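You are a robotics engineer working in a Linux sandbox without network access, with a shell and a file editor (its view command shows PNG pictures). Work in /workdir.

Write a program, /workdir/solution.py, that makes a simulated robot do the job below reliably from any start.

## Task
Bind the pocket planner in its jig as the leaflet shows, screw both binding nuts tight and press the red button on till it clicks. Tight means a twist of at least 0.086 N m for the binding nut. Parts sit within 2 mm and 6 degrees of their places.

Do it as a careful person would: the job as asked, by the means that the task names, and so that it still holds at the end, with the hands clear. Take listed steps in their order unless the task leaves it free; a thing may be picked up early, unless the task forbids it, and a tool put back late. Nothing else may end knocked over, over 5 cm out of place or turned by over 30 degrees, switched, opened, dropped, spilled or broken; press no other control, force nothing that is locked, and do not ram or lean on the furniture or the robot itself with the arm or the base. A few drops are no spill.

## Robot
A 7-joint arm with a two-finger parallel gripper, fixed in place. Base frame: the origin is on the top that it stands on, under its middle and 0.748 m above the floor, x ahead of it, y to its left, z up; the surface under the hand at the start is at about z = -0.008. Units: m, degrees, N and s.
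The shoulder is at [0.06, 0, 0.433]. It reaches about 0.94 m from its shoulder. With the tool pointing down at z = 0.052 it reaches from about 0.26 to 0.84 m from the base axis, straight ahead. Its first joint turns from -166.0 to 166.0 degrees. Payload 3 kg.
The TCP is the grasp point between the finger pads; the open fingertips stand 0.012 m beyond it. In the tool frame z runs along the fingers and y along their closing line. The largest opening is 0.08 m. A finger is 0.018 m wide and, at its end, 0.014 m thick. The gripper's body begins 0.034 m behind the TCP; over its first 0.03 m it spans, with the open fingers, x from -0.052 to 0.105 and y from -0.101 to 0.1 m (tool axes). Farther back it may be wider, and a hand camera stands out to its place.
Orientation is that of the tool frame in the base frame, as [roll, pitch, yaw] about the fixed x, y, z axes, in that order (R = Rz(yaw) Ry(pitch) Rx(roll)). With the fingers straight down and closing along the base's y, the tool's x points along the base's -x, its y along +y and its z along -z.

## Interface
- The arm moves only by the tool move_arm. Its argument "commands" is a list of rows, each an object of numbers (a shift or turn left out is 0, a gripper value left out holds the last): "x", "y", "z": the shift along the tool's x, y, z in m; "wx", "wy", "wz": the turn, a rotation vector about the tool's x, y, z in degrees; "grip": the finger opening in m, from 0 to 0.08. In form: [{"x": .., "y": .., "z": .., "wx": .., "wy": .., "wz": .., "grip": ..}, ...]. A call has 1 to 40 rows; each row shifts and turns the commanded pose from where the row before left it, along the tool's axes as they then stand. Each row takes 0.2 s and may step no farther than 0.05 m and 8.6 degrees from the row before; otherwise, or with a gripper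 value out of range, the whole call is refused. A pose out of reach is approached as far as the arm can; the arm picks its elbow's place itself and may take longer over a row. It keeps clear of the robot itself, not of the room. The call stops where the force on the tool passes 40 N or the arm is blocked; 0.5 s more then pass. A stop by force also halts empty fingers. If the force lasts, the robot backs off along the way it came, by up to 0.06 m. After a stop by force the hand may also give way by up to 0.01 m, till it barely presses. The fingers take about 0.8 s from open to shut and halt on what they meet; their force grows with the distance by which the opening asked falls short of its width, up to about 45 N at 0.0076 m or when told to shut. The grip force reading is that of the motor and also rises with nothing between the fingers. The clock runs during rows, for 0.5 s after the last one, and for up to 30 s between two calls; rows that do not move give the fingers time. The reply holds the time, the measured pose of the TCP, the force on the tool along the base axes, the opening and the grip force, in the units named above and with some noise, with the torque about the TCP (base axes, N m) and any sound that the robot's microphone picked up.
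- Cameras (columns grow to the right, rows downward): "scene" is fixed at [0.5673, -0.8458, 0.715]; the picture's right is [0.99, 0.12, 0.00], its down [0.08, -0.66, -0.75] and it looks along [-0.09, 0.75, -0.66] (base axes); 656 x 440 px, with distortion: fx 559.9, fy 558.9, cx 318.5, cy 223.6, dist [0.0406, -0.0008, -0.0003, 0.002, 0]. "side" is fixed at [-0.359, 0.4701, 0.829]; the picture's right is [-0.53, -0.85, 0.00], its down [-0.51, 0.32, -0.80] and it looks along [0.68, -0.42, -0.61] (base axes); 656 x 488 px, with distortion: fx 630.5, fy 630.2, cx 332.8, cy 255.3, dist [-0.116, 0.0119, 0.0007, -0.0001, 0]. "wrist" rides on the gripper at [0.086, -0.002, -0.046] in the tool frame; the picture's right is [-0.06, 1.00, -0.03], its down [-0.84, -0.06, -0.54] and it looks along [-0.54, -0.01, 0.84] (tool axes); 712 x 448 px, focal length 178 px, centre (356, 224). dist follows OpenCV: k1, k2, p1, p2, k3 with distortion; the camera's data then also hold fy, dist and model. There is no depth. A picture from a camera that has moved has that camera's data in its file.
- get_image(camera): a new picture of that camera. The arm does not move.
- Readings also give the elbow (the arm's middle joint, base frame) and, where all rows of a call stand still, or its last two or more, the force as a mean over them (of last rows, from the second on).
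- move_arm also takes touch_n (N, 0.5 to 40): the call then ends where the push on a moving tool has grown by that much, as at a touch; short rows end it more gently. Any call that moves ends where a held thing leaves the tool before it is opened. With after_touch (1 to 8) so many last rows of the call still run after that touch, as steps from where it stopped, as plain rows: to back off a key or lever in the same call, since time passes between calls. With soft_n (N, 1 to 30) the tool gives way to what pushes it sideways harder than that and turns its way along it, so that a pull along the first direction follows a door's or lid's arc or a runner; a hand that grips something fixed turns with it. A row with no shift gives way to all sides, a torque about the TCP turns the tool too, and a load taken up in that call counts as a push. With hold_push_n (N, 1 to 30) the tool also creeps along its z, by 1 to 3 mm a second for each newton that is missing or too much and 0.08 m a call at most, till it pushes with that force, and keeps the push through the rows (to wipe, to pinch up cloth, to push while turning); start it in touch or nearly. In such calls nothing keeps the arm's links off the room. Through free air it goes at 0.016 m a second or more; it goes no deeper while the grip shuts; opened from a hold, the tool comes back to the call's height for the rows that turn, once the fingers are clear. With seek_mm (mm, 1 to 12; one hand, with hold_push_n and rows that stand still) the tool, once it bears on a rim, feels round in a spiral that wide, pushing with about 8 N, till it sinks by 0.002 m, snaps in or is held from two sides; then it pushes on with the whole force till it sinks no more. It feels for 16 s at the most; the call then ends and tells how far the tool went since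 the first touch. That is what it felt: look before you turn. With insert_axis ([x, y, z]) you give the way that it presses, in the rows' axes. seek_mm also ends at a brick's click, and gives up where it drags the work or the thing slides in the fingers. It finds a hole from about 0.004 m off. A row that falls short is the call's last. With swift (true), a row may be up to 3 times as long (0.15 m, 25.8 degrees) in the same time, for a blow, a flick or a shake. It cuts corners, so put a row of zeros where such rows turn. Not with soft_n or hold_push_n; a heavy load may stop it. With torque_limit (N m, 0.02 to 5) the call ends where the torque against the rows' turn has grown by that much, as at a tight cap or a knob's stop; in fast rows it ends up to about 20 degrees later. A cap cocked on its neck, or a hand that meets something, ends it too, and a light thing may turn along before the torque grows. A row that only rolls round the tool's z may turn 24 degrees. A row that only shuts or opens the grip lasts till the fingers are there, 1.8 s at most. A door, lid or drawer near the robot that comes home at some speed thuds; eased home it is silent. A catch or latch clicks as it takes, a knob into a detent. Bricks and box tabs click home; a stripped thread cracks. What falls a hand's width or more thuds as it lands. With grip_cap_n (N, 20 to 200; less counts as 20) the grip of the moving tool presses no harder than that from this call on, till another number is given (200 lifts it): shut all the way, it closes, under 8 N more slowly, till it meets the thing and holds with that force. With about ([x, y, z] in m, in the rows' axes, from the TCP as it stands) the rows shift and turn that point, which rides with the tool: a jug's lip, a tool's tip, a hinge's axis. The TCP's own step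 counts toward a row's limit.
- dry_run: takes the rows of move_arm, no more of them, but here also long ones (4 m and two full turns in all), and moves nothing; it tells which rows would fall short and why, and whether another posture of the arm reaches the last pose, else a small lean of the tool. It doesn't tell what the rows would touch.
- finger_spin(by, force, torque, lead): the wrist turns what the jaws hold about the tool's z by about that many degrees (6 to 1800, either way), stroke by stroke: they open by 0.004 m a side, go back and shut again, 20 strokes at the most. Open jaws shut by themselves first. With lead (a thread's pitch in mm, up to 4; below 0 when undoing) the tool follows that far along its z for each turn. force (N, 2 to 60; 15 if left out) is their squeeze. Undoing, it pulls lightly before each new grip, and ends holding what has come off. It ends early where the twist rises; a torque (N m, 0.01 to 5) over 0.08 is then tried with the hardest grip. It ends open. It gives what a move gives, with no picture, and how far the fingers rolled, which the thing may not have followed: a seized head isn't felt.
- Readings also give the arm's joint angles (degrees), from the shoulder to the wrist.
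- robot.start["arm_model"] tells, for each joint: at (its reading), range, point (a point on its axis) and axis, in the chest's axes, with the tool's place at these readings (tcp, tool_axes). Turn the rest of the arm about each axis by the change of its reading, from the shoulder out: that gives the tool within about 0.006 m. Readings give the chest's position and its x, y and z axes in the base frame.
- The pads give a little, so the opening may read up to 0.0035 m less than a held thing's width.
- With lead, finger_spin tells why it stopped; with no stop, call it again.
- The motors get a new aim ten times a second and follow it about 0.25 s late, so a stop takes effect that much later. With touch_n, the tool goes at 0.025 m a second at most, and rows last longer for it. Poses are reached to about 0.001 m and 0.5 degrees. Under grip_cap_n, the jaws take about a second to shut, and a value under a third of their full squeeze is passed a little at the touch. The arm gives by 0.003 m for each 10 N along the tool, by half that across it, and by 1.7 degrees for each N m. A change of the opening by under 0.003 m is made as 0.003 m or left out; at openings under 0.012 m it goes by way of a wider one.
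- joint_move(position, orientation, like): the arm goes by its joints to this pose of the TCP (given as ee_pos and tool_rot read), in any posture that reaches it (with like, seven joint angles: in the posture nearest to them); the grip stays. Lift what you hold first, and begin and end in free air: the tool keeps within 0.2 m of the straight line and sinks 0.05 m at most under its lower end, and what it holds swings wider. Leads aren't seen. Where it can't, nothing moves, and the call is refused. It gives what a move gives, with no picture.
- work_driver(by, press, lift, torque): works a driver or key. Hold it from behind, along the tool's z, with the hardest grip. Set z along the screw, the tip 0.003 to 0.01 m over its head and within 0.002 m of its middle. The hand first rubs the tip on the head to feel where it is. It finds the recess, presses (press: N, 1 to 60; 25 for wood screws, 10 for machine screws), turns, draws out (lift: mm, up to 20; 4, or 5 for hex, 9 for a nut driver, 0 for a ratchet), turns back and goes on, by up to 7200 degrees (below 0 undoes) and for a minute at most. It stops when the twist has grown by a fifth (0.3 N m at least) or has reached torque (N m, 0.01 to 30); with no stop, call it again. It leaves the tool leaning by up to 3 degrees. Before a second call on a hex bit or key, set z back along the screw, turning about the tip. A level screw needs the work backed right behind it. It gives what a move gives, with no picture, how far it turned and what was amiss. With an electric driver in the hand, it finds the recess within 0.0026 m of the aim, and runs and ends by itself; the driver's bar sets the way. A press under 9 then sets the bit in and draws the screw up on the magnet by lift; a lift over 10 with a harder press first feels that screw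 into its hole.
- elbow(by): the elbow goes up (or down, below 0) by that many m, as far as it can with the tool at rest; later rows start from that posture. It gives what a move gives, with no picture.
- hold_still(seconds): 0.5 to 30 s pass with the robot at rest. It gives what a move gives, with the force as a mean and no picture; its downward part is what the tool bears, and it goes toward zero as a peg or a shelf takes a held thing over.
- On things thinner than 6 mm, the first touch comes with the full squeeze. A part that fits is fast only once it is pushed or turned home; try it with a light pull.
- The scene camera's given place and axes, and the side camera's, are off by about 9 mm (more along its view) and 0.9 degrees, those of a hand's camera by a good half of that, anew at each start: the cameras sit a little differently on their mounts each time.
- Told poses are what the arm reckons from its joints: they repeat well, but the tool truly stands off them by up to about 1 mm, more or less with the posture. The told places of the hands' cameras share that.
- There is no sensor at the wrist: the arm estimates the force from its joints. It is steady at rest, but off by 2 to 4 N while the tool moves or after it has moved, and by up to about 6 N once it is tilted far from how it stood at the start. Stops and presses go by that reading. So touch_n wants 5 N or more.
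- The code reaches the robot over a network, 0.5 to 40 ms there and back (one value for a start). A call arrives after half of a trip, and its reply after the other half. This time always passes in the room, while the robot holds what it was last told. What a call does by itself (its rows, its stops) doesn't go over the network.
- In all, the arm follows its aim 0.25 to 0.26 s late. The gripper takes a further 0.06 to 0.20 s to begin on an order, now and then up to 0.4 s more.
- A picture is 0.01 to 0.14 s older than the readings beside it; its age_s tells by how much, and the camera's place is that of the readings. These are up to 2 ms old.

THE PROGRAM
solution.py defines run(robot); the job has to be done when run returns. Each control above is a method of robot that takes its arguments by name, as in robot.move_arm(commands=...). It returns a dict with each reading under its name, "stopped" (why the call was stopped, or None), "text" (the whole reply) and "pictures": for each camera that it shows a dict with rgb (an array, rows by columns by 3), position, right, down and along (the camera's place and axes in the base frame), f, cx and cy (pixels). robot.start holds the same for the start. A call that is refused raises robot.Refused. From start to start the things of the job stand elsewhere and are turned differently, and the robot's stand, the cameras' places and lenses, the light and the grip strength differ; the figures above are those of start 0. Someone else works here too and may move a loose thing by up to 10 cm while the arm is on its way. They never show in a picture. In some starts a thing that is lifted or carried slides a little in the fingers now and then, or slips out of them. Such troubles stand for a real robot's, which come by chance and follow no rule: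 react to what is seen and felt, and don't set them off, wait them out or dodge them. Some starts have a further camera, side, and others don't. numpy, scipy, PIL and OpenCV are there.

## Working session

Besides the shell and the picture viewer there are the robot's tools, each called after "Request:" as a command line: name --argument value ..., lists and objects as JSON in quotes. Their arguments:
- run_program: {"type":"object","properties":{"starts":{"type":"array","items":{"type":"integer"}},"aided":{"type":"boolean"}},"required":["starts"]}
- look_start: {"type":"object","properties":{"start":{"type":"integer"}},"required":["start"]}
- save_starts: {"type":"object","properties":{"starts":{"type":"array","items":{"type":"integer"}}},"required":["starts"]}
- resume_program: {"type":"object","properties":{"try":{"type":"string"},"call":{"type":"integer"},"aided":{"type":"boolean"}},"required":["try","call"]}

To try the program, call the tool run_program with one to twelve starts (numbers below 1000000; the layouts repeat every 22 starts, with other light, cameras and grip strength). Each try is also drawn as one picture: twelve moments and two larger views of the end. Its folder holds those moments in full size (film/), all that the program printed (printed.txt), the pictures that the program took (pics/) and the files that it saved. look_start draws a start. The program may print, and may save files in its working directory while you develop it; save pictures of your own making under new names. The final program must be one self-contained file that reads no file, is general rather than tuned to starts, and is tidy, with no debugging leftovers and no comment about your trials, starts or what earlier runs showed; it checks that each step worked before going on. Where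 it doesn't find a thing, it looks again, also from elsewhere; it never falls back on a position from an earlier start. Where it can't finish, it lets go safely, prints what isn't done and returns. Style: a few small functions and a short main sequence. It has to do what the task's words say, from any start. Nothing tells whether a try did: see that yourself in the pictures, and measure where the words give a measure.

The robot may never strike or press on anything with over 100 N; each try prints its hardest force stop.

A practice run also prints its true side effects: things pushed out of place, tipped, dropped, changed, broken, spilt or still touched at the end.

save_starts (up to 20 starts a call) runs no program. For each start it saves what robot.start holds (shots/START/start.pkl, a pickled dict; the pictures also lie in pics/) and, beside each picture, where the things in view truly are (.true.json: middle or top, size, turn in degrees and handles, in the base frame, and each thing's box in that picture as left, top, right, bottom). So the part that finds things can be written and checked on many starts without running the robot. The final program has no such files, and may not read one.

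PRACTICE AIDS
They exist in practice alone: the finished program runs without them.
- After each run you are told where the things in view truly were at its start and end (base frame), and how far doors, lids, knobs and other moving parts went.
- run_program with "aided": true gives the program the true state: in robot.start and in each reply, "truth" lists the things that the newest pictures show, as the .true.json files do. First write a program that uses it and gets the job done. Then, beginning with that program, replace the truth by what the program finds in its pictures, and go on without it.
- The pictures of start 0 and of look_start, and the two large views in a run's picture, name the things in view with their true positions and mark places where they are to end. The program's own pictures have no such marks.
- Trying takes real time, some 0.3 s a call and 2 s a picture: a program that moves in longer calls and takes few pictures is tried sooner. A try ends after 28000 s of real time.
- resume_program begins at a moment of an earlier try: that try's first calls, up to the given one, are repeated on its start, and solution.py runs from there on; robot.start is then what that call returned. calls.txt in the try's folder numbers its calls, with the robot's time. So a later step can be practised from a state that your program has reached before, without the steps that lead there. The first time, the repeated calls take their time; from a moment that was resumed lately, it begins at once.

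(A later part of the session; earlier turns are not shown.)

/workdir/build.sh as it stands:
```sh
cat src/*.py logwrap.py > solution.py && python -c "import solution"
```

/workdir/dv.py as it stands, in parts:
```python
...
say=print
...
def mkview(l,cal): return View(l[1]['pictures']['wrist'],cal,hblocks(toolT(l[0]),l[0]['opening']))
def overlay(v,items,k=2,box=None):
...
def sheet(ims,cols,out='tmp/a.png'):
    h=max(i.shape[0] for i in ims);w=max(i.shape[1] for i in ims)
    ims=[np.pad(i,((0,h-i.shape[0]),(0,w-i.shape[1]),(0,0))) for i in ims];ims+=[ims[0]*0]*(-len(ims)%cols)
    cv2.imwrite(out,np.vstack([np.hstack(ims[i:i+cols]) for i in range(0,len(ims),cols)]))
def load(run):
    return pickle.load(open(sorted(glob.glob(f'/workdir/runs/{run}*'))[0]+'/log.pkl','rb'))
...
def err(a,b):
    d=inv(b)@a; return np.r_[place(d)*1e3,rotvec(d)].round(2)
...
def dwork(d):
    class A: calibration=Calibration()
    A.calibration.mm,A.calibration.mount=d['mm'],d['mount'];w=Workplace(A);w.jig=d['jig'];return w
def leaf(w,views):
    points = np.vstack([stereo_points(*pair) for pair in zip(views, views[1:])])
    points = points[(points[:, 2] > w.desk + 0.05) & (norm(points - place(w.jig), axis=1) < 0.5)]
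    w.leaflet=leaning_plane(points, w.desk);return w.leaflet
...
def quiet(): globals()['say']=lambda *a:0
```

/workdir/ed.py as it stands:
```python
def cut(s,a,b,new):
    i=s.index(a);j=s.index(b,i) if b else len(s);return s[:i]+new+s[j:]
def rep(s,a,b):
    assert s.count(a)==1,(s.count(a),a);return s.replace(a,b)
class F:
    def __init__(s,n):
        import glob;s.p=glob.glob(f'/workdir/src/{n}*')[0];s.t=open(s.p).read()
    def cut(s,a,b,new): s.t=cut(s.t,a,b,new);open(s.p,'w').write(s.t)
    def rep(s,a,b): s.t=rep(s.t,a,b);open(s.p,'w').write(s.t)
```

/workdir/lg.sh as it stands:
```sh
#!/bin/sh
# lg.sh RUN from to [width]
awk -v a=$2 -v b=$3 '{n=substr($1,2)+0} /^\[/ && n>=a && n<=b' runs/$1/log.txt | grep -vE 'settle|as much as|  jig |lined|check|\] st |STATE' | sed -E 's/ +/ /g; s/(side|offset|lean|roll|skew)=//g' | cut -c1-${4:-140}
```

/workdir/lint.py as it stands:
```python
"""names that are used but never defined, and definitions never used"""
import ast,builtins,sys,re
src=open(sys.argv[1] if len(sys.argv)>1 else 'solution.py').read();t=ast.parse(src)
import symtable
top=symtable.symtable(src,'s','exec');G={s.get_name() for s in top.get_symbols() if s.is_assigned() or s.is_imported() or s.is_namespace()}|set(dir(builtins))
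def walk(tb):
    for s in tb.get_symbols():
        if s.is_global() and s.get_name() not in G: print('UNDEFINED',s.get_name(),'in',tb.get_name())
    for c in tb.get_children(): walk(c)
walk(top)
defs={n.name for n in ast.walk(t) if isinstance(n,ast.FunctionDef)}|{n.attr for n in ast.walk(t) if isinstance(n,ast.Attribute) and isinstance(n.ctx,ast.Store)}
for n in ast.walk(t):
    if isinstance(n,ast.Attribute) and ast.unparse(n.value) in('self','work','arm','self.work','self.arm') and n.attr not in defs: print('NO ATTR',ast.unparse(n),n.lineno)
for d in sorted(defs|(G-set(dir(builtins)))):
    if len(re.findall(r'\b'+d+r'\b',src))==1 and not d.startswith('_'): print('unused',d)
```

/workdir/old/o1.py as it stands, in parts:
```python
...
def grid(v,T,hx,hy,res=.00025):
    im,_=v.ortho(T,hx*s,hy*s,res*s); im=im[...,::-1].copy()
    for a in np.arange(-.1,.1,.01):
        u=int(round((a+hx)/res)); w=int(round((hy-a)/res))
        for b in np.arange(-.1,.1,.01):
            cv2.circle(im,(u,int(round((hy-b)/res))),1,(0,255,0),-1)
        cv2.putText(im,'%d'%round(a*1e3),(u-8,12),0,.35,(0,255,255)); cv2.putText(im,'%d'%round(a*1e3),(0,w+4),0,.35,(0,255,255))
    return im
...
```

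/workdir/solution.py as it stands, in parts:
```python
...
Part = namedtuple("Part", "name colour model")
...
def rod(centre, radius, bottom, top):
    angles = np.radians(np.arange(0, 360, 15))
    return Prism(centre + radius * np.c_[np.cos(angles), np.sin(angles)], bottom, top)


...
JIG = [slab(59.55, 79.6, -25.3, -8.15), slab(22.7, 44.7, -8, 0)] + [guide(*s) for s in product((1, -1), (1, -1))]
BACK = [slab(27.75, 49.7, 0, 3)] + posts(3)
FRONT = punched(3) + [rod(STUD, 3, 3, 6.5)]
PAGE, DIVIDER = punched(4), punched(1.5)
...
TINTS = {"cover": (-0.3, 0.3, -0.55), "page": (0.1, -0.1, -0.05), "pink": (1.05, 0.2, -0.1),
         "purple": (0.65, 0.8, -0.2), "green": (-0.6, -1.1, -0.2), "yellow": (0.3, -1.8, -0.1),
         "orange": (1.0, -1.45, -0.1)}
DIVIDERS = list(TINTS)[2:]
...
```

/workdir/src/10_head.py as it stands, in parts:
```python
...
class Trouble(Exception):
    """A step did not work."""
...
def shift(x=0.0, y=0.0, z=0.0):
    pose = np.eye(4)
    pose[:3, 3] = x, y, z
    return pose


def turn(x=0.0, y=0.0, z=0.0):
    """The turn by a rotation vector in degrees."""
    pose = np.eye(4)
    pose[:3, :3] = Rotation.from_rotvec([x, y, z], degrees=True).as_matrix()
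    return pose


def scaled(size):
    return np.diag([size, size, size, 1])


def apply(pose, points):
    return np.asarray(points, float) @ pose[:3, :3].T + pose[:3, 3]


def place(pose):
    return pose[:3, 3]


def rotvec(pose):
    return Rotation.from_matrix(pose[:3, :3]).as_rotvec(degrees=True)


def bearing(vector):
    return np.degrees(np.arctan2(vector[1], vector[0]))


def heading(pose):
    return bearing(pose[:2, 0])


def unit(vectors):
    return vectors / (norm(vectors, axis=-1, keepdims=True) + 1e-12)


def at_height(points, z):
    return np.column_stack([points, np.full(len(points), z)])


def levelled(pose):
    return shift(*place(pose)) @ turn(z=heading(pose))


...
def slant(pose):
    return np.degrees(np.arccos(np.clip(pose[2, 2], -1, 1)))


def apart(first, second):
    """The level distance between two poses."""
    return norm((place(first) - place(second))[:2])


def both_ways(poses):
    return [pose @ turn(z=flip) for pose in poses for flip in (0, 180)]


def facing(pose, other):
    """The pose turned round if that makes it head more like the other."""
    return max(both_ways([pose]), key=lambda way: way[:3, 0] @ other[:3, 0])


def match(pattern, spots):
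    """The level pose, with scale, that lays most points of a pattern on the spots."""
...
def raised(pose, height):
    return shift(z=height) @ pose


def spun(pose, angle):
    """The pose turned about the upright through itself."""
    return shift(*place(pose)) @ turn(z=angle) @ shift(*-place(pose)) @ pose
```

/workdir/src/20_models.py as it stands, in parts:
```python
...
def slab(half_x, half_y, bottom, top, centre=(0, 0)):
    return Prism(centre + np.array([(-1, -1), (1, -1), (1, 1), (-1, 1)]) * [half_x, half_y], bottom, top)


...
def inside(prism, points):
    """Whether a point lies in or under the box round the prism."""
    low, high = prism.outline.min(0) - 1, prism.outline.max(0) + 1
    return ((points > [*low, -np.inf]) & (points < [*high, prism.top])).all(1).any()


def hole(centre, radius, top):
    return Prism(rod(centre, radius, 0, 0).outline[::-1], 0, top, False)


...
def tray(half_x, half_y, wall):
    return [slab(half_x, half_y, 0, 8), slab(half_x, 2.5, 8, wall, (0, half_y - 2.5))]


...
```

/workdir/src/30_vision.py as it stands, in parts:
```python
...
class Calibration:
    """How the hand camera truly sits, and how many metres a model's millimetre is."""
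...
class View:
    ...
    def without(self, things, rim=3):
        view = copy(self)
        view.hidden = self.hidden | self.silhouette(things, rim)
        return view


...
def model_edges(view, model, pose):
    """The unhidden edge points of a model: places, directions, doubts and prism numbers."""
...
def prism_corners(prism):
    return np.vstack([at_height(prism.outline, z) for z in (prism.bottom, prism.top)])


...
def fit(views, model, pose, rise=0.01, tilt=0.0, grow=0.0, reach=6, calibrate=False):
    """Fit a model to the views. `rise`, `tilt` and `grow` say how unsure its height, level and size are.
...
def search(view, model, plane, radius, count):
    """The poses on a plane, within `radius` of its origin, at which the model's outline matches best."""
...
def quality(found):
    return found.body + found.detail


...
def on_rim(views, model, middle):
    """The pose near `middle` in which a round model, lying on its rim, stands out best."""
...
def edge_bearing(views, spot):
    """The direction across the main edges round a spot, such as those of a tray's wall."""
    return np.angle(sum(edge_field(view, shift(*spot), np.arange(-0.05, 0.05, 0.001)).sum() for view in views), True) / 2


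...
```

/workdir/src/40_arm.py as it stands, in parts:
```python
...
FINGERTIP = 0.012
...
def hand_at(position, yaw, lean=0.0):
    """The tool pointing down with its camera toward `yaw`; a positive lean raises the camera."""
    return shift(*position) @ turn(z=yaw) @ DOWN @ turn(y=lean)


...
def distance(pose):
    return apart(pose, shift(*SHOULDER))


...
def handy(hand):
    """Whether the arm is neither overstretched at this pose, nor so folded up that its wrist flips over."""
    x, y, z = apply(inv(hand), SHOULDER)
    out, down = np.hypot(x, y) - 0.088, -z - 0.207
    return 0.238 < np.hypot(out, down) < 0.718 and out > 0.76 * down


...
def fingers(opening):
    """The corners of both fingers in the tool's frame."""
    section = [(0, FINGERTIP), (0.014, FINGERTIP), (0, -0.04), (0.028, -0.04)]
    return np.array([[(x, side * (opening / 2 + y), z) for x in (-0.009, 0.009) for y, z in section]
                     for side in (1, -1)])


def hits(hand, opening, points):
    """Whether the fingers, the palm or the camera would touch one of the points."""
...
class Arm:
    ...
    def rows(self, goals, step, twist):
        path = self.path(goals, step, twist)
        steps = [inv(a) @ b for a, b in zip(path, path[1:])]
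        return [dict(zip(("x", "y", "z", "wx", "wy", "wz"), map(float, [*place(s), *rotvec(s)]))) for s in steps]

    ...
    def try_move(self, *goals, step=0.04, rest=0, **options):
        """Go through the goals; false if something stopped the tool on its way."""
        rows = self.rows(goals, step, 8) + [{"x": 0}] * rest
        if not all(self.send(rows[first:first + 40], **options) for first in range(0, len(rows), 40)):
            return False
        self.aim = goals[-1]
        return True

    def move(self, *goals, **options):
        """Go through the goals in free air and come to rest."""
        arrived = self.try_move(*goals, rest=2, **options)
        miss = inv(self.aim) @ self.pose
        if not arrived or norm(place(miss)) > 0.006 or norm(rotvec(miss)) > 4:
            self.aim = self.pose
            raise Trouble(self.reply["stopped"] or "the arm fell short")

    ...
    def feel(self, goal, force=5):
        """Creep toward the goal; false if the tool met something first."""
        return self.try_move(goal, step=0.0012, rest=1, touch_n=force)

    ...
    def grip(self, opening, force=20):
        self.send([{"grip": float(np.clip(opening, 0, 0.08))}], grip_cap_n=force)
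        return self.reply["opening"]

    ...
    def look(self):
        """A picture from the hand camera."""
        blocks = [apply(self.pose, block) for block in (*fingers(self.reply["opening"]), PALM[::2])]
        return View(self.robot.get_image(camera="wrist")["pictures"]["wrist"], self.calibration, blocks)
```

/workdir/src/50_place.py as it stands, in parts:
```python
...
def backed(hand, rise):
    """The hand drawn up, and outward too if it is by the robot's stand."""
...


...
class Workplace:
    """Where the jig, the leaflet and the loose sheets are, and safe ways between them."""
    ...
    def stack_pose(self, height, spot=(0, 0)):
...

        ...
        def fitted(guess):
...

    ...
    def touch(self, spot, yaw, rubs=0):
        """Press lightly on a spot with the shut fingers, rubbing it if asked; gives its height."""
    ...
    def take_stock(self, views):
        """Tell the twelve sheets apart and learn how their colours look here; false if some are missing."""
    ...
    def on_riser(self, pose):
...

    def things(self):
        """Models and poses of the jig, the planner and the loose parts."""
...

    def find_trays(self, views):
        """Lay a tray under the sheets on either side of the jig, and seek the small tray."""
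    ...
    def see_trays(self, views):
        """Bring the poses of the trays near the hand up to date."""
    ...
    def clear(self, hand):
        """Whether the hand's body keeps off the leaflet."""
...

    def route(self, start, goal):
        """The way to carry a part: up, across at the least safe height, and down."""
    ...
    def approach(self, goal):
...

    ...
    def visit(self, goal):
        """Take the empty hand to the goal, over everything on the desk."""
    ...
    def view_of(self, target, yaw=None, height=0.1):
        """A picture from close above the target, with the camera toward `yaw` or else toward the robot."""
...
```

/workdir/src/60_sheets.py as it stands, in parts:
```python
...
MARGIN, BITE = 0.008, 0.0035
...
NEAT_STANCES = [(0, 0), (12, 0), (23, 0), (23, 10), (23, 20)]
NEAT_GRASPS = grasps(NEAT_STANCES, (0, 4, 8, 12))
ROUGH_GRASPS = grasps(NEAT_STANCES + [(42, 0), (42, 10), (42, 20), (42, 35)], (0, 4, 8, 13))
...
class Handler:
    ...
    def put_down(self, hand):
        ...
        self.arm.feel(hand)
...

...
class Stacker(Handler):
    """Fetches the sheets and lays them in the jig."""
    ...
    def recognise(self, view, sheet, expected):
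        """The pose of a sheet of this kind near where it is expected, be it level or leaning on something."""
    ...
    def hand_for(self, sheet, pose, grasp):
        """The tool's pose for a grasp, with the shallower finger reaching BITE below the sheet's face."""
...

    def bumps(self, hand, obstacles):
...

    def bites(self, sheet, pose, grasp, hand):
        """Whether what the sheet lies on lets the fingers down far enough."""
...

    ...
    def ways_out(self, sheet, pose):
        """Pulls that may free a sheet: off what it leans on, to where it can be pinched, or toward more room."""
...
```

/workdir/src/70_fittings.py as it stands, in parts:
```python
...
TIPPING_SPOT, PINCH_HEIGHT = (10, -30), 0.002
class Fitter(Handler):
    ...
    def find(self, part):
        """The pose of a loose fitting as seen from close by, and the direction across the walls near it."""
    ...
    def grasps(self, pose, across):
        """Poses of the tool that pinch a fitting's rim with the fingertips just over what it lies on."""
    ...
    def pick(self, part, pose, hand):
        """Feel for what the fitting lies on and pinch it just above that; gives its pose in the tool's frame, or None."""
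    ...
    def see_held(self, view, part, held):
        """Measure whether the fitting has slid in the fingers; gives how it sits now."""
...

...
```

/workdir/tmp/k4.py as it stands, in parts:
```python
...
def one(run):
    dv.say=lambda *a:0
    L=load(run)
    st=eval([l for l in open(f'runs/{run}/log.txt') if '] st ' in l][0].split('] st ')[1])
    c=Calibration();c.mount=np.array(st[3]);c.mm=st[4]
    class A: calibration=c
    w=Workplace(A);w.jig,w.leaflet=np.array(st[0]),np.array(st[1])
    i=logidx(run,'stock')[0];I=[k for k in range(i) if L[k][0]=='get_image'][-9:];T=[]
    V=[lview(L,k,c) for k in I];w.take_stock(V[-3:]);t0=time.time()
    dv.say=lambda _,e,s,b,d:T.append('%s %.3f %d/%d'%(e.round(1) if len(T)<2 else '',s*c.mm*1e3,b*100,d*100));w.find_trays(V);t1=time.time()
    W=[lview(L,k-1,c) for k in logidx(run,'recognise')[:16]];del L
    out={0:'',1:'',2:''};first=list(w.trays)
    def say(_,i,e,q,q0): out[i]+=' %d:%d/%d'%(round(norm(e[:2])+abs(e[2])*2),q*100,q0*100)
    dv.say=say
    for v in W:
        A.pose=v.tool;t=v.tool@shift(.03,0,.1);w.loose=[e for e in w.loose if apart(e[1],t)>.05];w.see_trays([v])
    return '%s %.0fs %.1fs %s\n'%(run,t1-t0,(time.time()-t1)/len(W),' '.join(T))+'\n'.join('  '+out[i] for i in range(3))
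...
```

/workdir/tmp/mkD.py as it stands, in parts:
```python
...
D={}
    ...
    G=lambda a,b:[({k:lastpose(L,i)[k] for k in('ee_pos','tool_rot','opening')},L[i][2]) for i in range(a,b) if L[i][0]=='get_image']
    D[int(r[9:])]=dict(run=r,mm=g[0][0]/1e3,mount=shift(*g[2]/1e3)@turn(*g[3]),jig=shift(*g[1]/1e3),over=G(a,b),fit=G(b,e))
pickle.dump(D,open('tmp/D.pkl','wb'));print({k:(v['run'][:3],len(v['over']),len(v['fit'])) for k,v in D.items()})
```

```bash
cd /workdir && sed -i "s/over=G(a,b),/over=G(a,b),cal=G(0,a)[-6:],/" tmp/mkD.py && python3 tmp/mkD.py >/dev/null; python3 - <<'E'
from ed import F
F('20').rep("tray(70, 23.5, 28)","tray(70, 24, 28)")
p=F('50')
p.cut("        big = [[plane","            say('    tray', err(found.pose, guesses[0])",'''        sizes = [scaled(size) for size in np.arange(0.85, 1.2, 0.03)]
        big = [[plane @ match(np.array(RISERS) * self.mm, half) @ size for size in sizes[4:8]]
               for half in np.split(spots[spots[:, 0].argsort()], 2)]
        small = [facing(guess, plane) for size in sizes for guess in search(views[-2], SMALL_TRAY, plane @ size, 0.3, 2)]
        for model, guesses in zip((TRAY, TRAY, SMALL_TRAY), (*big, small)):
            found = max((fit(views, model, guess, rise=0, grow=0.02, reach=4) for guess in guesses), key=quality)
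''')
E
cat >> dv.py <<'E'
def dsurvey(d):
    w=dwork(d);V=[mkview(l,w.arm.calibration) for l in d['cal']+d['over']];leaf(w,V[6:9])
    w.jig=facing(max((fit(V[:2],JIG,g,rise=0) for g in search(V[0],JIG,w.jig,.02,3)),key=quality).pose,w.leaflet)
    assert w.take_stock(V[6:]);return w,V
E
cat > tmp/k5.py <<'E'
from dv import *
import dv
from multiprocessing import Pool
cv2.setNumThreads(0);D=pickle.load(open('tmp/D.pkl','rb'))
def one(s):
    quiet();w,V=dsurvey(D[s]);T=[];t0=time.time()
    dv.say=lambda _,e,s,b,d:T.append('%s %.3f %d/%d'%(e.round().astype(int) if len(T)<2 else '',s*w.mm*1e3,b*100,d*100));w.find_trays(V)
    v=max(V[:6],key=lambda v:len(model_edges(v,*w.trays[2])[0])**2/norm(place(v.pose)-place(w.trays[2][1])))
    im=overlay(v,w.trays[2:],1,(200,150));cv2.putText(im,str(s),(2,12),0,.45,(0,0,255))
    return '%d %s %.0fs'%(s,' '.join(T),time.time()-t0),im,(w.mm,w.jig,w.leaflet,w.loose,[p for _,p in w.trays])
R=Pool(2).map(one,sorted(D));print('\n'.join(r[0] for r in R));sheet([r[1] for r in R],6);pickle.dump([r[2] for r in R],open('tmp/W.pkl','wb'))
E
python3 tmp/k5.py
```

```text
0 [-2 -3  0] 1.029 86/59 [-1  6 -1] 1.016 96/54  1.022 84/60 11s
1 [ 1 -2  1] 0.962 76/60 [-1 -3  0] 0.966 97/56  1.048 64/48 11s
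2 [-3 -2 -1] 0.908 72/53 [ 0 -1 -1] 0.899 84/59  1.033 76/52 10s
3 [-1 -1  0] 1.003 76/51 [-1  2  0] 0.990 95/62  0.982 64/71 11s
4 [2 0 1] 0.932 79/61 [0 3 0] 0.938 96/65  0.940 82/60 11s
5 [ 0 -3  0] 0.943 82/61 [1 4 0] 0.949 96/66  0.953 71/53 10s
6 [ 1 -3  0] 1.009 97/60 [0 2 0] 1.015 83/47  1.036 59/70 11s
7 [ 0  2 -1] 0.921 74/43 [1 1 2] 0.914 98/69  0.955 83/78 11s
8 [-1 -3 -3] 0.948 87/45 [-2  1  0] 0.947 98/64  1.041 72/45 11s
9 [-2 -1  0] 0.982 83/55 [ 0  3 -1] 0.973 95/51  0.994 81/69 12s
10 [-2  0  1] 0.956 74/63 [1 1 0] 0.958 93/58  0.940 71/78 11s
11 [-3  0 -2] 0.911 94/59 [1 4 0] 0.913 80/61  0.954 67/82 11s
12 [ 0 -2 -1] 0.980 82/64 [ 0  5 -1] 0.987 97/73  1.001 85/61 12s
13 [ 5 -2  0] 0.949 88/56 [ 1  0 -1] 0.950 96/58  0.815 60/87 12s
14 [-1 -1 -2] 1.029 88/52 [2 2 1] 1.018 97/53  1.074 73/64 12s
15 [0 0 0] 1.029 90/45 [ 0  1 -2] 1.030 98/66  0.940 79/73 11s
16 [ 4 -1 -1] 1.014 84/52 [ 1  1 -1] 1.015 94/51  1.051 86/50 11s
17 [1 2 1] 1.032 88/47 [ 1  4 -3] 1.022 97/70  0.983 76/74 14s
18 [ 3 -1 -1] 0.933 83/61 [1 2 1] 0.943 95/69  1.067 70/50 11s
19 [ 3 -5  0] 0.958 79/51 [2 2 0] 0.957 94/56  0.989 80/72 11s
20 [ 0  3 -1] 0.930 85/61 [ 2 -1  0] 0.937 89/55  1.004 62/72 11s
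21 [-1 -3 -1] 0.915 73/55 [-1  2  0] 0.917 86/63  0.940 82/67 12s
```

View /workdir/tmp/a.png

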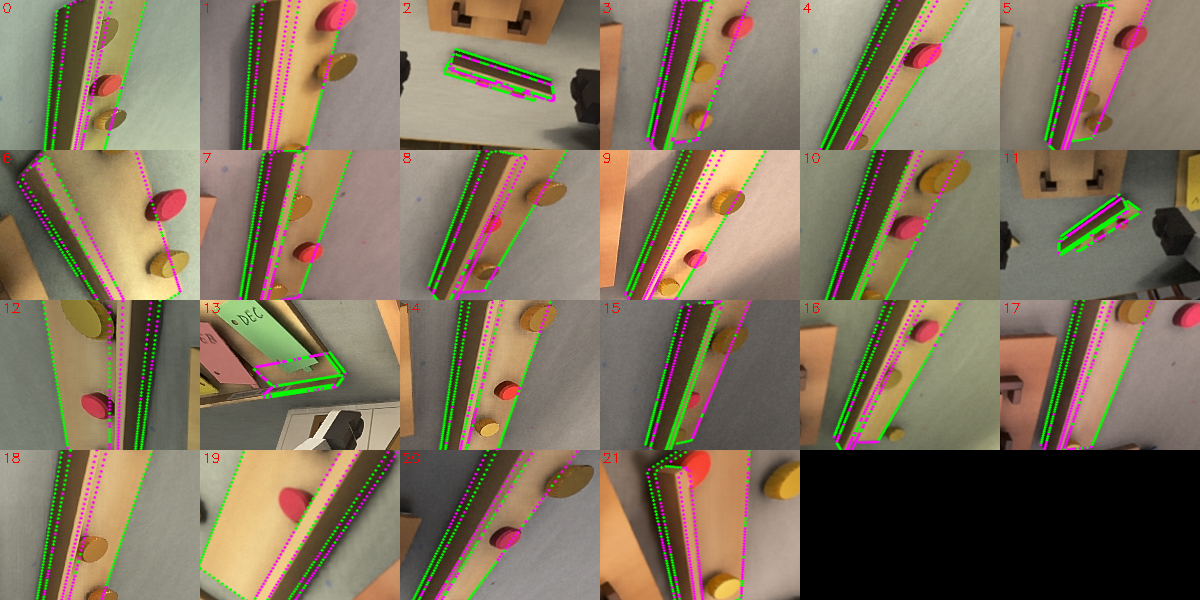

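```bash
cd /workdir && cat > tmp/k6.py <<'E'
from dv import *
from multiprocessing import Pool
cv2.setNumThreads(0);D=pickle.load(open('tmp/D.pkl','rb'));W=pickle.load(open('tmp/W.pkl','rb'))
S=[0,1,3,4,7,9,10,12,14,15,18,19,21];VV={}
for s in S:
    w=dwork(D[s]);VV[s]=[mkview(l,w.arm.calibration) for l in D[s]['cal']]
def M(p):
    hx,hy,t,wy,wt,wh=p
    return [slab(hx,hy,0,t),slab(hx,wt,t,wh,(0,wy))]
def q(p): return np.mean([quality(fit(VV[s],M(p),W[s][4][2],rise=0,grow=.03,reach=5)) for s in S])
p=np.array([70,24,8,21.5,2.5,25.])
with Pool(2) as P:
  for k,d in (5,1),(2,1),(1,.5),(3,.5),(4,.5),(0,2),(5,.5):
    C=[p+np.eye(6)[k]*d*t for t in(-2,-1,0,1,2)];Q=P.map(q,C);p=C[np.argmax(Q)];print(k,np.round(Q,2),p)
E
time python3 tmp/k6.py
```

```text
5 [1.29 1.36 1.4  1.38 1.33] [70.  24.   8.  21.5  2.5 25. ]
2 [1.21 1.34 1.4  1.39 1.28] [70.  24.   8.  21.5  2.5 25. ]
1 [1.33 1.35 1.4  1.44 1.4 ] [70.  24.5  8.  21.5  2.5 25. ]
3 [1.31 1.37 1.44 1.46 1.39] [70.  24.5  8.  22.   2.5 25. ]
4 [1.27 1.37 1.46 1.45 1.31] [70.  24.5  8.  22.   2.5 25. ]
0 [1.36 1.29 1.46 1.38 1.34] [70.  24.5  8.  22.   2.5 25. ]
5 [1.37 1.42 1.46 1.46 1.46] [70.  24.5  8.  22.   2.5 25.5]
real	0m19.096s
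user	0m30.407s
sys	0m0.608s
```

```bash
cd /workdir && python3 - <<'E'
from ed import F
F('20').rep("tray(70, 24, 28)","tray(70, 24.5, 26)")
p=F('50')
p.rep('''        views = [view.without(self.things()) for view in views]
        plane =''','''        plane =''')
p.rep('''            found = max((fit(views, model, guess, rise=0, grow=0.02''','''            views = [view.without(self.things() + self.trays) for view in views]
            found = max((fit(views, model, guess, rise=0, grow=0.02''')
p.rep("search(views[-2], SMALL_TRAY, plane @ size, 0.3, 2)","search(views[-2], SMALL_TRAY, plane @ size, 0.25, 3)")
E
python3 tmp/k5.py | awk '{printf "%s:%s %s  ", $1,$(NF-2),$(NF-1)}'
```

```text
0:1.006 88/87  1:1.044 74/53  2:1.023 78/58  3:0.956 66/63  4:0.928 90/87  5:0.948 79/79  6:1.038 74/85  7:0.935 83/79  8:1.036 80/58  9:0.972 90/93  10:0.921 73/55  11:0.950 78/77  12:0.988 90/69  13:1.049 90/93  14:1.065 91/95  15:0.933 82/59  16:1.034 80/72  17:0.964 83/94  18:0.955 77/56  19:0.958 87/74  20:1.003 73/88  21:0.931 88/87  
```

```bash
cd /workdir && cat > src/45_ground.py <<'E'
# ---------------------------------------------------------------- room on the desk

# A sheet is dragged by pressing on a spot and pulling (both in its own millimetres), or swivelled by an angle.
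Drag = namedtuple("Drag", "press pull spin", defaults=[0])
PRESSES = list(product((0, -19, 19), (0, -38, 38)))
CELL, CELLS = 5, 35
SLOPES = np.tan(np.radians(np.arange(-45, 46, 3)))
TILTS = np.array(list(product(SLOPES, repeat=2)))


class Ground:
    """The heights of some things on the desk, each a model and its pose."""

    def __init__(self, desk, things, mm):
        self.mm, self.grid = mm, np.full((3000, 3000), desk, np.float32)
        tops = [apply(pose, at_height(prism.outline, prism.top) * mm) for model, pose in things for prism in model]
        for top in sorted(tops, key=lambda top: top[:, 2].mean()):
            cv2.fillPoly(self.grid, [np.column_stack(self.cells(top)[::-1])], top[:, 2].mean())

    def cells(self, points):
        return tuple(np.round(1000 * points[..., axis] + 1500).astype(np.int32) % len(self.grid) for axis in (0, 1))

    def gaps(self, pose, points):
        """How far some points of a posed thing are above the ground."""
        points = apply(pose, points)
        return points[..., 2] - self.grid[self.cells(points)]

    def lows(self, pose):
        """How low a sheet's middle can lie with each of the TILTS, over each cell of a grid round its pose."""
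        x, y = CELL * (np.indices((2 * CELLS + 1,) * 2) - CELLS)
        lows = -self.gaps(levelled(pose), np.dstack([x, y, 0 * x]) * self.mm) / self.mm
        tilt = inv(levelled(pose)) @ pose
        under = (abs(x) < 28 * tilt[0, 0]) & (abs(y) < 50 * tilt[1, 1])
        lows[under] = np.minimum(lows, -(x * tilt[0, 2] + y * tilt[1, 2]) / tilt[2, 2])[under]
        lows = np.pad(lows[1:-1, 1:-1], 1, constant_values=999).astype(np.float32)
        for half, axis in (49.7, -1), (27.75, -2):
            lows = np.array([np.max([np.roll(lows, -k, axis) - float(slope) * k * CELL for k in range(-n, n + 1)], 0)
                             for slope, n in zip(SLOPES, (half / np.hypot(1, SLOPES) / CELL).astype(int))])
        return lows.reshape(-1, *x.shape)

    def drags(self, pose, possible):
        """Steady poses to which a sheet can be dragged, the easiest first, each with the first drag of the way."""
        lows = self.lows(pose)
        efforts, rests = dict(drag_efforts(lows)), np.degrees(np.arctan(TILTS[lows.argmin(0)]))
        queue, reached = [(0, CELLS, CELLS, ())], np.full(lows.shape[1:], np.inf)
        while queue:
            effort, i, j, first = heappop(queue)
            if effort > reached[i, j]:
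                continue
            if first and abs(rests[i - 1:i + 2, j - 1:j + 2] - rests[i, j]).max() < 4:
                spot = np.array([CELL * (i - CELLS), CELL * (j - CELLS), lows[:, i, j].min()]) * self.mm
                yield levelled(pose) @ shift(*spot) @ turn(rests[i, j, 1], -rests[i, j, 0]), first
            for (press, (di, dj)), costs in efforts.items():
                total = effort + 6
                for n in range(1, 9):
                    total += costs[i + (n - 1) * di, j + (n - 1) * dj]
                    drag = first or Drag(press, (n * di * CELL, n * dj * CELL))
                    if total == np.inf:
                        break
                    if total < reached[i + n * di, j + n * dj] and (first or possible(drag)):
                        reached[i + n * di, j + n * dj] = total
                        heappush(queue, (total, i + n * di, j + n * dj, drag))

    def swivels(self, pose, possible):
        """Poses to which a level sheet can be swivelled, each with its drag."""
        rim = at_height(list(product(range(-27, 28, 6), range(-49, 50, 7))), 0) * self.mm
        for spin in (20, -20, 35, -35, 50, -50) if slant(pose) < 3 else ():
            gap = min(self.gaps(spun(pose, part * spin), rim).min() for part in (0.25, 0.5, 0.75, 1))
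            if gap > -0.003 and possible(Drag((0, 0), (0, 0), spin)):
                yield spun(pose, 0.8 * spin), Drag((0, 0), (0, 0), spin)


def drag_efforts(lows):
    """For each press and direction, the effort of a step from each cell; endless where the sheet's edge would catch."""
    i, j = np.indices(lows.shape[1:])
    for press in PRESSES:
        tilt = (lows + (TILTS @ press)[:, None, None]).argmin(0)
        for way in set(product((-1, 0, 1), repeat=2)) - {(0, 0)}:
            climb = lows[tilt, (i + way[0]) % len(i), (j + way[1]) % len(j)] - lows[tilt, i, j]
            catches = climb > CELL * np.maximum(TILTS[tilt] @ way, 0) + 2
            risk = 6 * cv2.blur(catches.astype(float), (3, 3)) + 4 * norm(TILTS[tilt], axis=2) + norm(press) / 150
            yield (press, way), np.where(catches, np.inf, norm(way) + risk)


E
python3 - <<'E'
from ed import F
h=F('10')
h.rep("Rotation.from_rotvec([x, y, z], degrees=True).as_matrix()","cv2.Rodrigues(np.radians([x, y, z]))[0]")
h.rep("import islice, product","import chain, product")
F('20').cut("def inside(","def hole(","")
a=F('40')
a.cut("def hits(","class Arm",'''@cache
def underside(opening, rim):
    """Points under the palm, the camera and the fingers, each made wider by the rim."""
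    boxes = [(-0.025, 0.02, 0, 0.1, -0.027), (-0.052, 0.105, 0, 0.025, -0.027)]
    boxes += [(-0.009, 0.009, opening / 2, opening / 2 + 0.0165 - 0.27 * z, z) for z in FINGERTIP - 0.008 * np.arange(5)]
    return np.array([(x, side * y, z) for x0, x1, y0, y1, z in boxes for side in (1, -1)
                     for x in np.linspace(x0 - rim, x1 + rim, int((x1 - x0) / 0.004) + 3)
                     for y in np.linspace(y0 - rim, y1 + rim, int((y1 - y0) / 0.004) + 3)])


''')
p=F('50')
p.rep("self.arm, self.jig, self.leaflet = arm, None, None","self.arm, self.jig, self.leaflet, self.ground = arm, None, None, None")
p.cut("        return [(JIG + planner","    def find_trays",'''        sheets = [([slab(27.75, 49.7, 0, 7)], pose) for colour, pose in self.loose if colour in TINTS and self.on_riser(pose)]
        fittings = [([rod((0, 0), 8.5, -6, 6)], shift(*middle(pose))) for colour, pose in self.loose if colour not in TINTS]
        return [(JIG + planner, self.jig)] + sheets + fittings

    def free_risers(self):
        """The tops of the three handiest risers that no sheet lies on."""
        tops = [levelled(pose @ shift(*np.r_[riser, 16] * self.mm)) for _, pose in self.trays[:2] for riser in RISERS]
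        tops = [top for top in tops if all(apart(top, pose) > 0.05 for _, pose in self.things())]
        return sorted(tops, key=lambda top: abs(distance(top) - 0.5))[:3]

''')
p.rep('''    def see_trays(self, views):
        """Bring the poses of the trays near the hand up to date."""
''','''    def see_ground(self, views):
        """Bring the sheets and trays near the hand up to date, and map the ground."""
        for index, (colour, pose) in enumerate(self.loose):
            if colour in TINTS and apart(pose, self.arm.pose) < 0.18:
                found = fit(views, DIVIDER if colour in DIVIDERS else PAGE, pose, tilt=3)
                self.loose[index] = colour, found.pose if found.body > 0.8 and self.on_riser(found.pose) else pose
''')
p.rep('''                    self.trays[index] = model, found.pose
''','''                    self.trays[index] = model, found.pose
        self.ground = Ground(self.desk, self.trays + self.things(), self.mm)
''')
p.cut("    def headroom","    def visit",'''    def has_room(self, hand, opening, rim=0.0):
        """Whether the hand keeps off everything, but for what its fingertips may just touch."""
        return handy(hand) and self.clear(hand) and self.ground.gaps(hand, underside(opening, rim)).min() > -0.0045

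    def can_reach(self, hand):
        return self.arm.reaches(*self.approach(hand))

    def can_carry(self, hand, goal):
        return self.arm.reaches(*self.approach(hand), *self.route(hand, goal))

''')
F('20').rep('''def tray(half_x''','''def middle(fitting):
    """The middle of a nut or button at this pose."""
    return apply(fitting, (0, 0, 0.006))


def tray(half_x''')
s=F('60')
s.rep("self.spare, self.tops, self.opening = [], {0: np.inf}","self.dragged, self.tops, self.opening = [], {0: np.inf}")
s.rep('''                    pose = self.recognise(work.view_of(expected, yaw), sheet, expected)
''','''                    view = work.view_of(expected, yaw)
                    pose = self.recognise(view, sheet, expected)
''')
s.rep('''is not taken]
''','''is not taken]
                        work.see_ground([view.without([(sheet.model, pose)])])
''')
s.cut("    def bumps(","    def pick(",'''    def bites(self, sheet, pose, grasp, hand):
        """Whether what the sheet lies on lets the fingers down far enough."""
        corners = np.vstack([prism_corners(prism) for prism in sheet.model]) * self.work.mm
        aloft = self.work.ground.gaps(pose, corners[:4]).min() > 0.004
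        floor = apply(pose, corners)[:, 2].min() - 0.007 * aloft
        bite = BITE + apply(hand, fingers(self.opening))[..., 2].min() - floor
        return bite > (0.0022 if grasp.roll else 0.0012) and apply(inv(hand) @ pose, corners)[:, 2].min() > -0.036

    def plan(self, sheet, pose, rims=(0.002, -0.001)):
        """A grasp, roomy if possible, that takes the sheet to the jig or else to a free riser; gives the riser too."""
        work = self.work
        neat = [grasp for grasp in NEAT_GRASPS if abs(grasp.roll) < 5 or work.stack < 10]
        for (choices, risers), rim in product(((neat, [None]), (ROUGH_GRASPS, both_ways(work.free_risers()))), rims):
            for grasp in choices:
                hand = self.hand_for(sheet, pose, grasp)
                if (all(apart(hand, other) > 0.03 for other in self.blocked) and work.has_room(hand, self.opening, rim)
                        and self.bites(sheet, pose, grasp, hand) and work.can_reach(hand)):
                    for riser in risers:
                        goal = (work.stack_pose(work.stack) if riser is None else riser) @ inv(pose) @ hand
                        if work.has_room(goal, self.opening) and work.can_carry(hand, goal):
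                            say('  plan', grasp, rim * 1e3, 'r', distance(pose), 'tilt', np.degrees(pose[2, :2]), 'z', (pose[2, 3] - self.work.desk) / self.work.mm, '' if riser is None else 'ROUGH')
                            return grasp, riser
        return None

''')
s.rep("NEAT_GRASPS = grasps(NEAT_STANCES, (0, 4, 8, 12))","NEAT_GRASPS = grasps(NEAT_STANCES, (0, 4, 8))")
s.cut("    def ways_out(","    def see_held(",'''    def strokes(self, sheet, pose, drag):
        """The first and last poses of the tool with which its fingertips have room for a drag."""
        work, opening = self.work, SWIVEL_OPENING * bool(drag.spin)
        spot = apply(pose, np.r_[drag.press, sheet.model[0].top] * work.mm)
        pull = shift(*levelled(pose)[:2, :2] @ (drag.pull + DRAG_LAG * unit(drag.pull)) * work.mm)
        stances = product((0, -10, 15, -20, 30), (0, 180) if drag.spin else range(-90, 270, 30))
        hands = [hand_at(spot, heading(pose) + yaw, lean) @ shift(0.009 * np.sign(lean), 0, -FINGERTIP) for lean, yaw in stances]
        for hand in sorted(hands, key=strain) if sheet.model is not BACK or drag.press[0] > 0 or not drag.press[1] else ():
            if work.has_room(hand, opening) and work.has_room(raised(pull @ spun(hand, drag.spin), 0.012), opening):
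                yield hand, pull @ spun(hand, drag.spin)

    def way_out(self, sheet, pose):
        """The first drag toward a place where the sheet can be pinched; not one that has been to no avail."""
        work = self.work
        vain = [drag for drag, start in self.dragged if apart(start, pose) < 0.008 and abs(heading(inv(start) @ pose)) < 8]

        def possible(drag):
            return (all(norm(unit(np.r_[drag.pull, drag.spin]) - unit(np.r_[other.pull, other.spin])) > 0.1 for other in vain)
                    and any(self.strokes(sheet, pose, drag)))

        for rim in 0.004, 0.001:
            for goal, drag in chain(work.ground.swivels(pose, possible), work.ground.drags(pose, possible)):
                if apart(goal, pose) >= 0.01 * (len(vain) - 1) and self.plan(sheet, goal, [rim]):
                    say('  drag', tuple(drag), 'to', err(goal, levelled(pose)), 'tilt', np.degrees(pose[2, :2]), 'z', (pose[2, 3] - self.work.desk) / self.work.mm)
                    self.dragged.append((drag, pose))
                    return drag
        raise Trouble(f"the {sheet.name} is hemmed in")

    def drag(self, sheet, pose):
        """Move a sheet that can't be pinched along with the fingertips."""
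        work, arm = self.work, self.arm
        self.blocked.clear()
        drag = self.way_out(sheet, pose)
        for hand, end in self.strokes(sheet, pose, drag):
            if arm.reaches(*work.approach(raised(hand, -0.006)), raised(end, -0.006)):
                say('    stroke', 180 - slant(hand), heading(hand) - heading(pose))
                work.visit(backed(hand, 0.04))
                arm.grip(SWIVEL_OPENING * bool(drag.spin))
                arm.move(raised(hand, 0.008 + slant(pose) / 2500), step=0.01)
                arm.feel(raised(hand, -0.04), 5 + slant(pose) / 8)
                arm.try_move(end @ inv(hand) @ arm.aim, step=0.0015, twist=2, rest=2, hold_push_n=5)
                arm.aim = arm.pose
                return arm.try_move(raised(arm.aim, 0.015), backed(arm.aim, 0.05))
        raise Trouble(f"the {sheet.name} is out of reach")

''')
s.rep("MARGIN, BITE = 0.008, 0.0035","MARGIN, BITE, SWIVEL_OPENING, DRAG_LAG = 0.008, 0.0035, 0.07, 2")
a.rep("def try_move(self, *goals, step=0.04, rest=0,","def try_move(self, *goals, step=0.04, twist=8, rest=0,");a.rep("self.rows(goals, step, 8)","self.rows(goals, step, twist)")
s.cut("        work, dragged = self.work, []","            work.loose.insert(0, (sheet.colour, pose))",'''        work = self.work
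        for _ in range(8):
            pose = self.find(sheet)
            grasp, riser = self.plan(sheet, pose) or (None, None)
            if grasp is None:
                self.drag(sheet, pose)
            elif (held := self.pick(sheet, pose, grasp)) is not None:
                if riser is None:
                    return held
                self.arm.move(raised(self.arm.aim, 0.012), backed(self.arm.aim, 0.035))
                self.put_down(riser @ inv(self.see_held(self.arm.look(), sheet, held)))
                pose = riser
''')
E
python3 lint.py; cat > sim.py <<'E'
"""offline planning on the surveyed layouts (reach by handy only)"""
from dv import *
import dv
W=pickle.load(open('/workdir/tmp/W.pkl','rb'))
def world(s):
    class A:
        calibration=Calibration();aim=hand_at((.5,0,.3),180)
        def reaches(*g): return True
    w=Workplace(A);A.calibration.mm,w.jig,w.leaflet,loose,T=W[s];w.trays=list(zip((TRAY,TRAY,SMALL_TRAY),T))
    tops=[levelled(p@shift(*np.r_[r,16]*w.mm)) for p in T[:2] for r in RISERS]
    w.loose=[(c,raised(levelled(p),tops[0][2,3]-p[2,3]) if min(apart(p,t) for t in tops)<.015 else p) for c,p in loose]
    return w
def remap(w): w.ground=Ground(w.desk,w.trays+w.things(),w.mm)
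def parts(w):
    P=[Part("back cover","cover",BACK)]
    for c in DIVIDERS: P+=[Part("page block","page",PAGE),Part(c,c,DIVIDER)]
    for sh in P+[Part("front cover","cover",FRONT)]:
        E=[e for e in w.loose if e[0]==sh.colour]
        e=min(E,key=lambda e:apart(e[1],w.trays[0][1]@shift(.09,-.12))) if sh.model is BACK else E[0]
        w.loose=[o for o in w.loose if o is not e];remap(w)
        yield sh,e[1]
        w.stack+=sh.model[0].top
def rest(w,pose,pull=(0,0),carve=True):
    lows=w.ground.lows(pose if carve else raised(levelled(pose),.2));i,j=np.array(pull)//CELL+CELLS;t=lows[:,i,j].argmin();a,b=np.degrees(np.arctan(TILTS[t]))
    return levelled(pose)@shift(*np.r_[pull,lows[t,i,j]]*w.mm+[0,0,.2*(not carve)])@turn(b,-a)
def solve(w,sh,pose):
    st=Stacker(w);out=[]
    for k in range(8):
        p=st.plan(sh,pose)
        if p: return out,p,pose
        try: d=st.way_out(sh,pose)
        except Trouble: return out,None,pose
        out.append(tuple(d));pose=spun(pose,d.spin) if d.spin else rest(w,pose,d.pull)
    return out,None,pose
E
cat > tmp/s1.py <<'E'
from sim import *
from multiprocessing import Pool
cv2.setNumThreads(0);quiet()
def one(s):
    w=world(s);o='%d:'%s;t0=time.time()
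    for sh,pose in parts(w):
        out,p,_=solve(w,sh,pose)
        if out or not p or p[1] is not None or p[0].roll: o+=' [%s r%.2f %s%s%s]'%(sh.name[:4],distance(pose),out or '',p and tuple(p[0]),'R' if p and p[1] is not None else '')
    return (o+' %.0fs'%(time.time()-t0)).replace(', ',',')
for r in Pool(2).imap(one,range(22)): print(r)
E
python3 tmp/s1.py
```

```text
unused truth_nowmultiprocessing.pool.RemoteTraceback: 
"""
Traceback (most recent call last):
  File "/workdir/tmp/s1.py", line 7, in one
    out,p,_=solve(w,sh,pose)
            ~~~~~^^^^^^^^^^^
  File "/workdir/sim.py", line 29, in solve
    p=st.plan(sh,pose)
  File "/workdir/src/60_sheets.py", line 163, in plan
    if work.has_room(goal, self.opening) and work.can_carry(hand, goal):
                                             ~~~~~~~~~~~~~~^^^^^^^^^^^^
  File "/workdir/src/50_place.py", line 240, in can_carry
    return self.arm.reaches(*self.approach(hand), *self.route(hand, goal))
                                                   ~~~~~~~~~~^^^^^^^^^^^^
  File "/workdir/src/50_place.py", line 222, in route
    if all(self.clear(pose) for pose in self.arm.path(way) if pose[2, 3] > height - 0.001):
                                        ^^^^^^^^^^^^^
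AttributeError: type object 'A' has no attribute 'path'
"""

The above exception was the direct cause of the following exception:

Traceback (most recent call last):
  File "/workdir/tmp/s1.py", line 10, in <module>
    for r in Pool(2).imap(one,range(22)): print(r)
             ~~~~~~~~~~~~^^^^^^^^^^^^^^^
AttributeError: type object 'A' has no attribute 'path'
```

```bash
cd /workdir && sed -i 's/^    return w$/    w.can_carry=w.can_reach=lambda *a:True\n    return w/' sim.py && python3 tmp/s1.py 2>&1 | tail -24
```

```text
0: 0s
1: 0s
2: [purp r0.18 (-90,42,35,0)R] [page r0.23 (-90,0,0,4)] 0s
3: 0s
4: [purp r0.63 (-90,-23,-20,4)] [page r0.79 (-90,-12,0,4)] [yell r0.83 [((0,0),(0,40),0),((19,0),(0,15),0)](-90,23,20,-4)] 4s
5: [oran r0.80 [((0,0),(0,0),-20)](-90,23,20,0)] 0s
6: [purp r0.23 (-90,0,0,4)] 0s
7: [page r0.23 (-90,0,0,4)] 0s
8: 0s
9: 0s
10: 0s
11: [page r0.53 (-90,42,20,-4)R] 0s
12: [page r0.79 (-90,0,0,4)] [yell r0.82 [((0,0),(0,0),35)](-90,23,20,0)] 0s
13: [yell r0.80 (-90,-23,-10,4)] 0s
14: 0s
15: 0s
16: 0s
17: [back r0.26 (-90,0,0,4)] 0s
18: [gree r0.72 (-90,42,35,4)R] [page r0.79 (-90,0,0,4)] [page r0.22 (-90,0,0,-4)] [oran r0.78 (-90,0,0,4)] 0s
19: 0s
20: [page r0.22 (-90,0,0,-4)] 0s
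21: 0s
```

```bash
cd /workdir && python3 - <<'E'
from ed import F
F('30').cut("def edge_bearing","def stereo_points","")
F('30').rep("apply(pose, (0, 0, 0.006))","middle(pose)")
F('30').rep('''def on_rim(views, model, middle):
    """The pose near `middle` in''','''def on_rim(views, model, spot):
    """The pose near the spot in''');F('30').rep("shift(*middle + ","shift(*spot + ")
h=F('10');h.t=h.t.replace("middle","centre");h.rep("spin, centre = 1,","spin, centre = 1,")
F('60').rep('''        aloft = self.work.ground''','''        lifted = self.work.ground''');F('60').rep("0.007 * aloft","0.007 * lifted")
f=F('70')
f.rep("self.taken, self.opening = [], 17 * work.mm + MARGIN","self.opening = 17 * work.mm + MARGIN")
f.rep("for other in self.taken)","for other in work.fitted)")
f.rep("self.taken.append(spot)","self.work.fitted.append(spot)")
f.rep("as seen from close by, and the direction across the walls near it.","as seen from close by.")
f.rep('''                    return pose, edge_bearing(views, place(pose))
''','''                    work.loose = [entry for entry in work.loose if entry[1] is not pose]
                    work.see_ground(views)
                    return pose
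''')
f.cut("    def obstacles","    def goals",'''    def grasps(self, pose):
        """Poses of the tool that pinch a fitting's rim with the fingertips just over what it lies on."""
        lying = abs(pose[2, 2]) < 0.5
        floor = middle(pose)[2] - 0.0083 if lying else min(pose[2, 3], apply(pose, (0, 0, 0.01))[2])
        yaw = bearing(pose[:3, 2]) if lying else heading(self.work.trays[2][1]) + 90
        leans = (-20, -7, 0, 12, 25) if lying else (0, 10, -7, 20)
        for lean, offset, skew, flip in product(leans, (0, 0.004, -0.004), [0] if lying else sorted(range(-75, 91, 15), key=abs), (0, 180)):
            hand = hand_at([*middle(pose)[:2], floor + 0.008], yaw + skew + flip, lean) @ shift(offset, 0, -0.006)
            yield hand @ shift(z=apply(hand, fingers(0))[..., 2].min() - floor - PINCH_HEIGHT)

''')
f.rep("apply(hand @ held, (0, 0, 0.006))","middle(hand @ held)")
f.rep("apply(held, (0, 0, 0.006))","middle(held)")
f.cut("    def plan(","        self.blocked.clear()",'''    def plan(self, pose, spot):
        """The roomiest grasp with which the arm can take the fitting on, and the tool's pose at the end."""
        work = self.work
        for rim, hand in product((0.003, 0.001, -0.001, -0.003), self.grasps(pose)):
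            tried = any(apart(hand, other) < 0.003 and norm(rotvec(inv(hand) @ other)) % 155 < 25 for other in self.blocked)
            if not tried and work.has_room(raised(hand, -PINCH_HEIGHT), self.opening, rim):
                goals = [goal for goal in self.goals(inv(hand) @ pose, spot) if work.has_room(goal, self.opening)]
                for goal in goals if goals and work.can_reach(hand) else ():
                    if work.can_carry(hand, goal):
                        say('  plan', rim * 1e3, heading(hand) - heading(work.trays[2][1]), 180 - slant(hand), middle(inv(hand) @ pose)[0] * 1e3, heading(goal) - heading(work.jig), 180 - slant(goal))
                        return hand, goal
''')
f.rep('''            pose, across = self.find(part)
            hand, goal = self.plan(pose, across, spot)
''','''            pose = self.find(part)
            work.loose.insert(0, (part.colour, pose))
            hand, goal = self.plan(pose, spot)
''')
f.rep('''            work.loose = [entry for entry in work.loose if entry[1] is not pose]
            self.arm.move(''','''            work.loose.pop(0)
            self.arm.move(''')
s=F('60')
s.rep('''            pose = self.find(sheet)
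''','''            pose = self.find(sheet)
            work.loose.insert(0, (sheet.colour, pose))
''')
s.rep('''                if riser is None:
                    return held
''','''                work.loose.pop(0)
                if riser is None:
                    return held
''')
s.rep('''                pose = riser
            work.loose.insert(0, (sheet.colour, pose))
''','''                work.loose.insert(0, (sheet.colour, riser))
''')
E
python3 lint.py; sh build.sh; ./lg.sh 031_start8 1400 1700 120 | grep -vE 'fitting' | head -40
```

```text
unused truth_now
[1407] found [ 206.38 -306.23 8.9 ] 180 9.705
[1409] plan -45 8.538e-07 -1.421e-14 72
[1415] floor True -0.004495
[1420] TROUBLE the arm fell short
[1432] sits [ 0.28 -1.55 4.28] 0.2222 0.3359
[1432] == button
[1439] found [ 207.22 -306.39 8.77] 180 9.567
[1441] plan -180 0 1.421e-14 72
[1447] floor True 25.23
[1455] found [ 207.22 -306.36 9.13] 180 9.93
[1457] plan -15 0 1.421e-14 72
[1463] floor True 24.77
[1471] found [ 207.37 -306.22 9.12] 180 9.916
[1473] plan -165 8.538e-07 1.421e-14 72
[1479] floor True 24.88
[1487] found [ 207.15 -306.36 9.09] 180 9.891
[1489] plan -30 0 1.421e-14 72
[1495] floor True -0.2905
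[1500] TROUBLE the arm fell short
[1513] sits [0.02 1.31 2.96] 0.4 0.3037
[1513] == button
[1520] found [ 207.99 -306.98 8.5 ] 180 9.298
[1522] plan -180 0 2.842e-14 72
[1531] floor True 25.4
[1539] found [ 207.63 -306.97 8.47] 180 9.272
[1541] plan -15 0 2.842e-14 72
[1551] floor True 25.43
[1559] found [ 207.83 -306.84 8.77] 180 9.568
[1561] plan -165 1.207e-06 2.842e-14 72
[1567] floor True 25.03
[1575] found [ 207.77 -307.07 8.7 ] 180 9.499
[1577] plan -30 0 2.842e-14 72
[1583] floor True 0.1012
[1589] held [-0.05 -0. 4. ] [0.01 0.03 4.02] 0.9524 0.9168
[1599] found [ 329.24 -257.79 69.84] 180 70.64
[1601] plan -1.421e-14 0 2.842e-14 72
[1608] floor True 0.06087
[1614] held [-0.06 -0. 3.8 ] [ 0.11 -0. 4.11] 0.7619 0.9314
[1624] found [ 328.48 -255.66 69.35] 180 70.15
[1626] plan 0 0 2.842e-14 72
```

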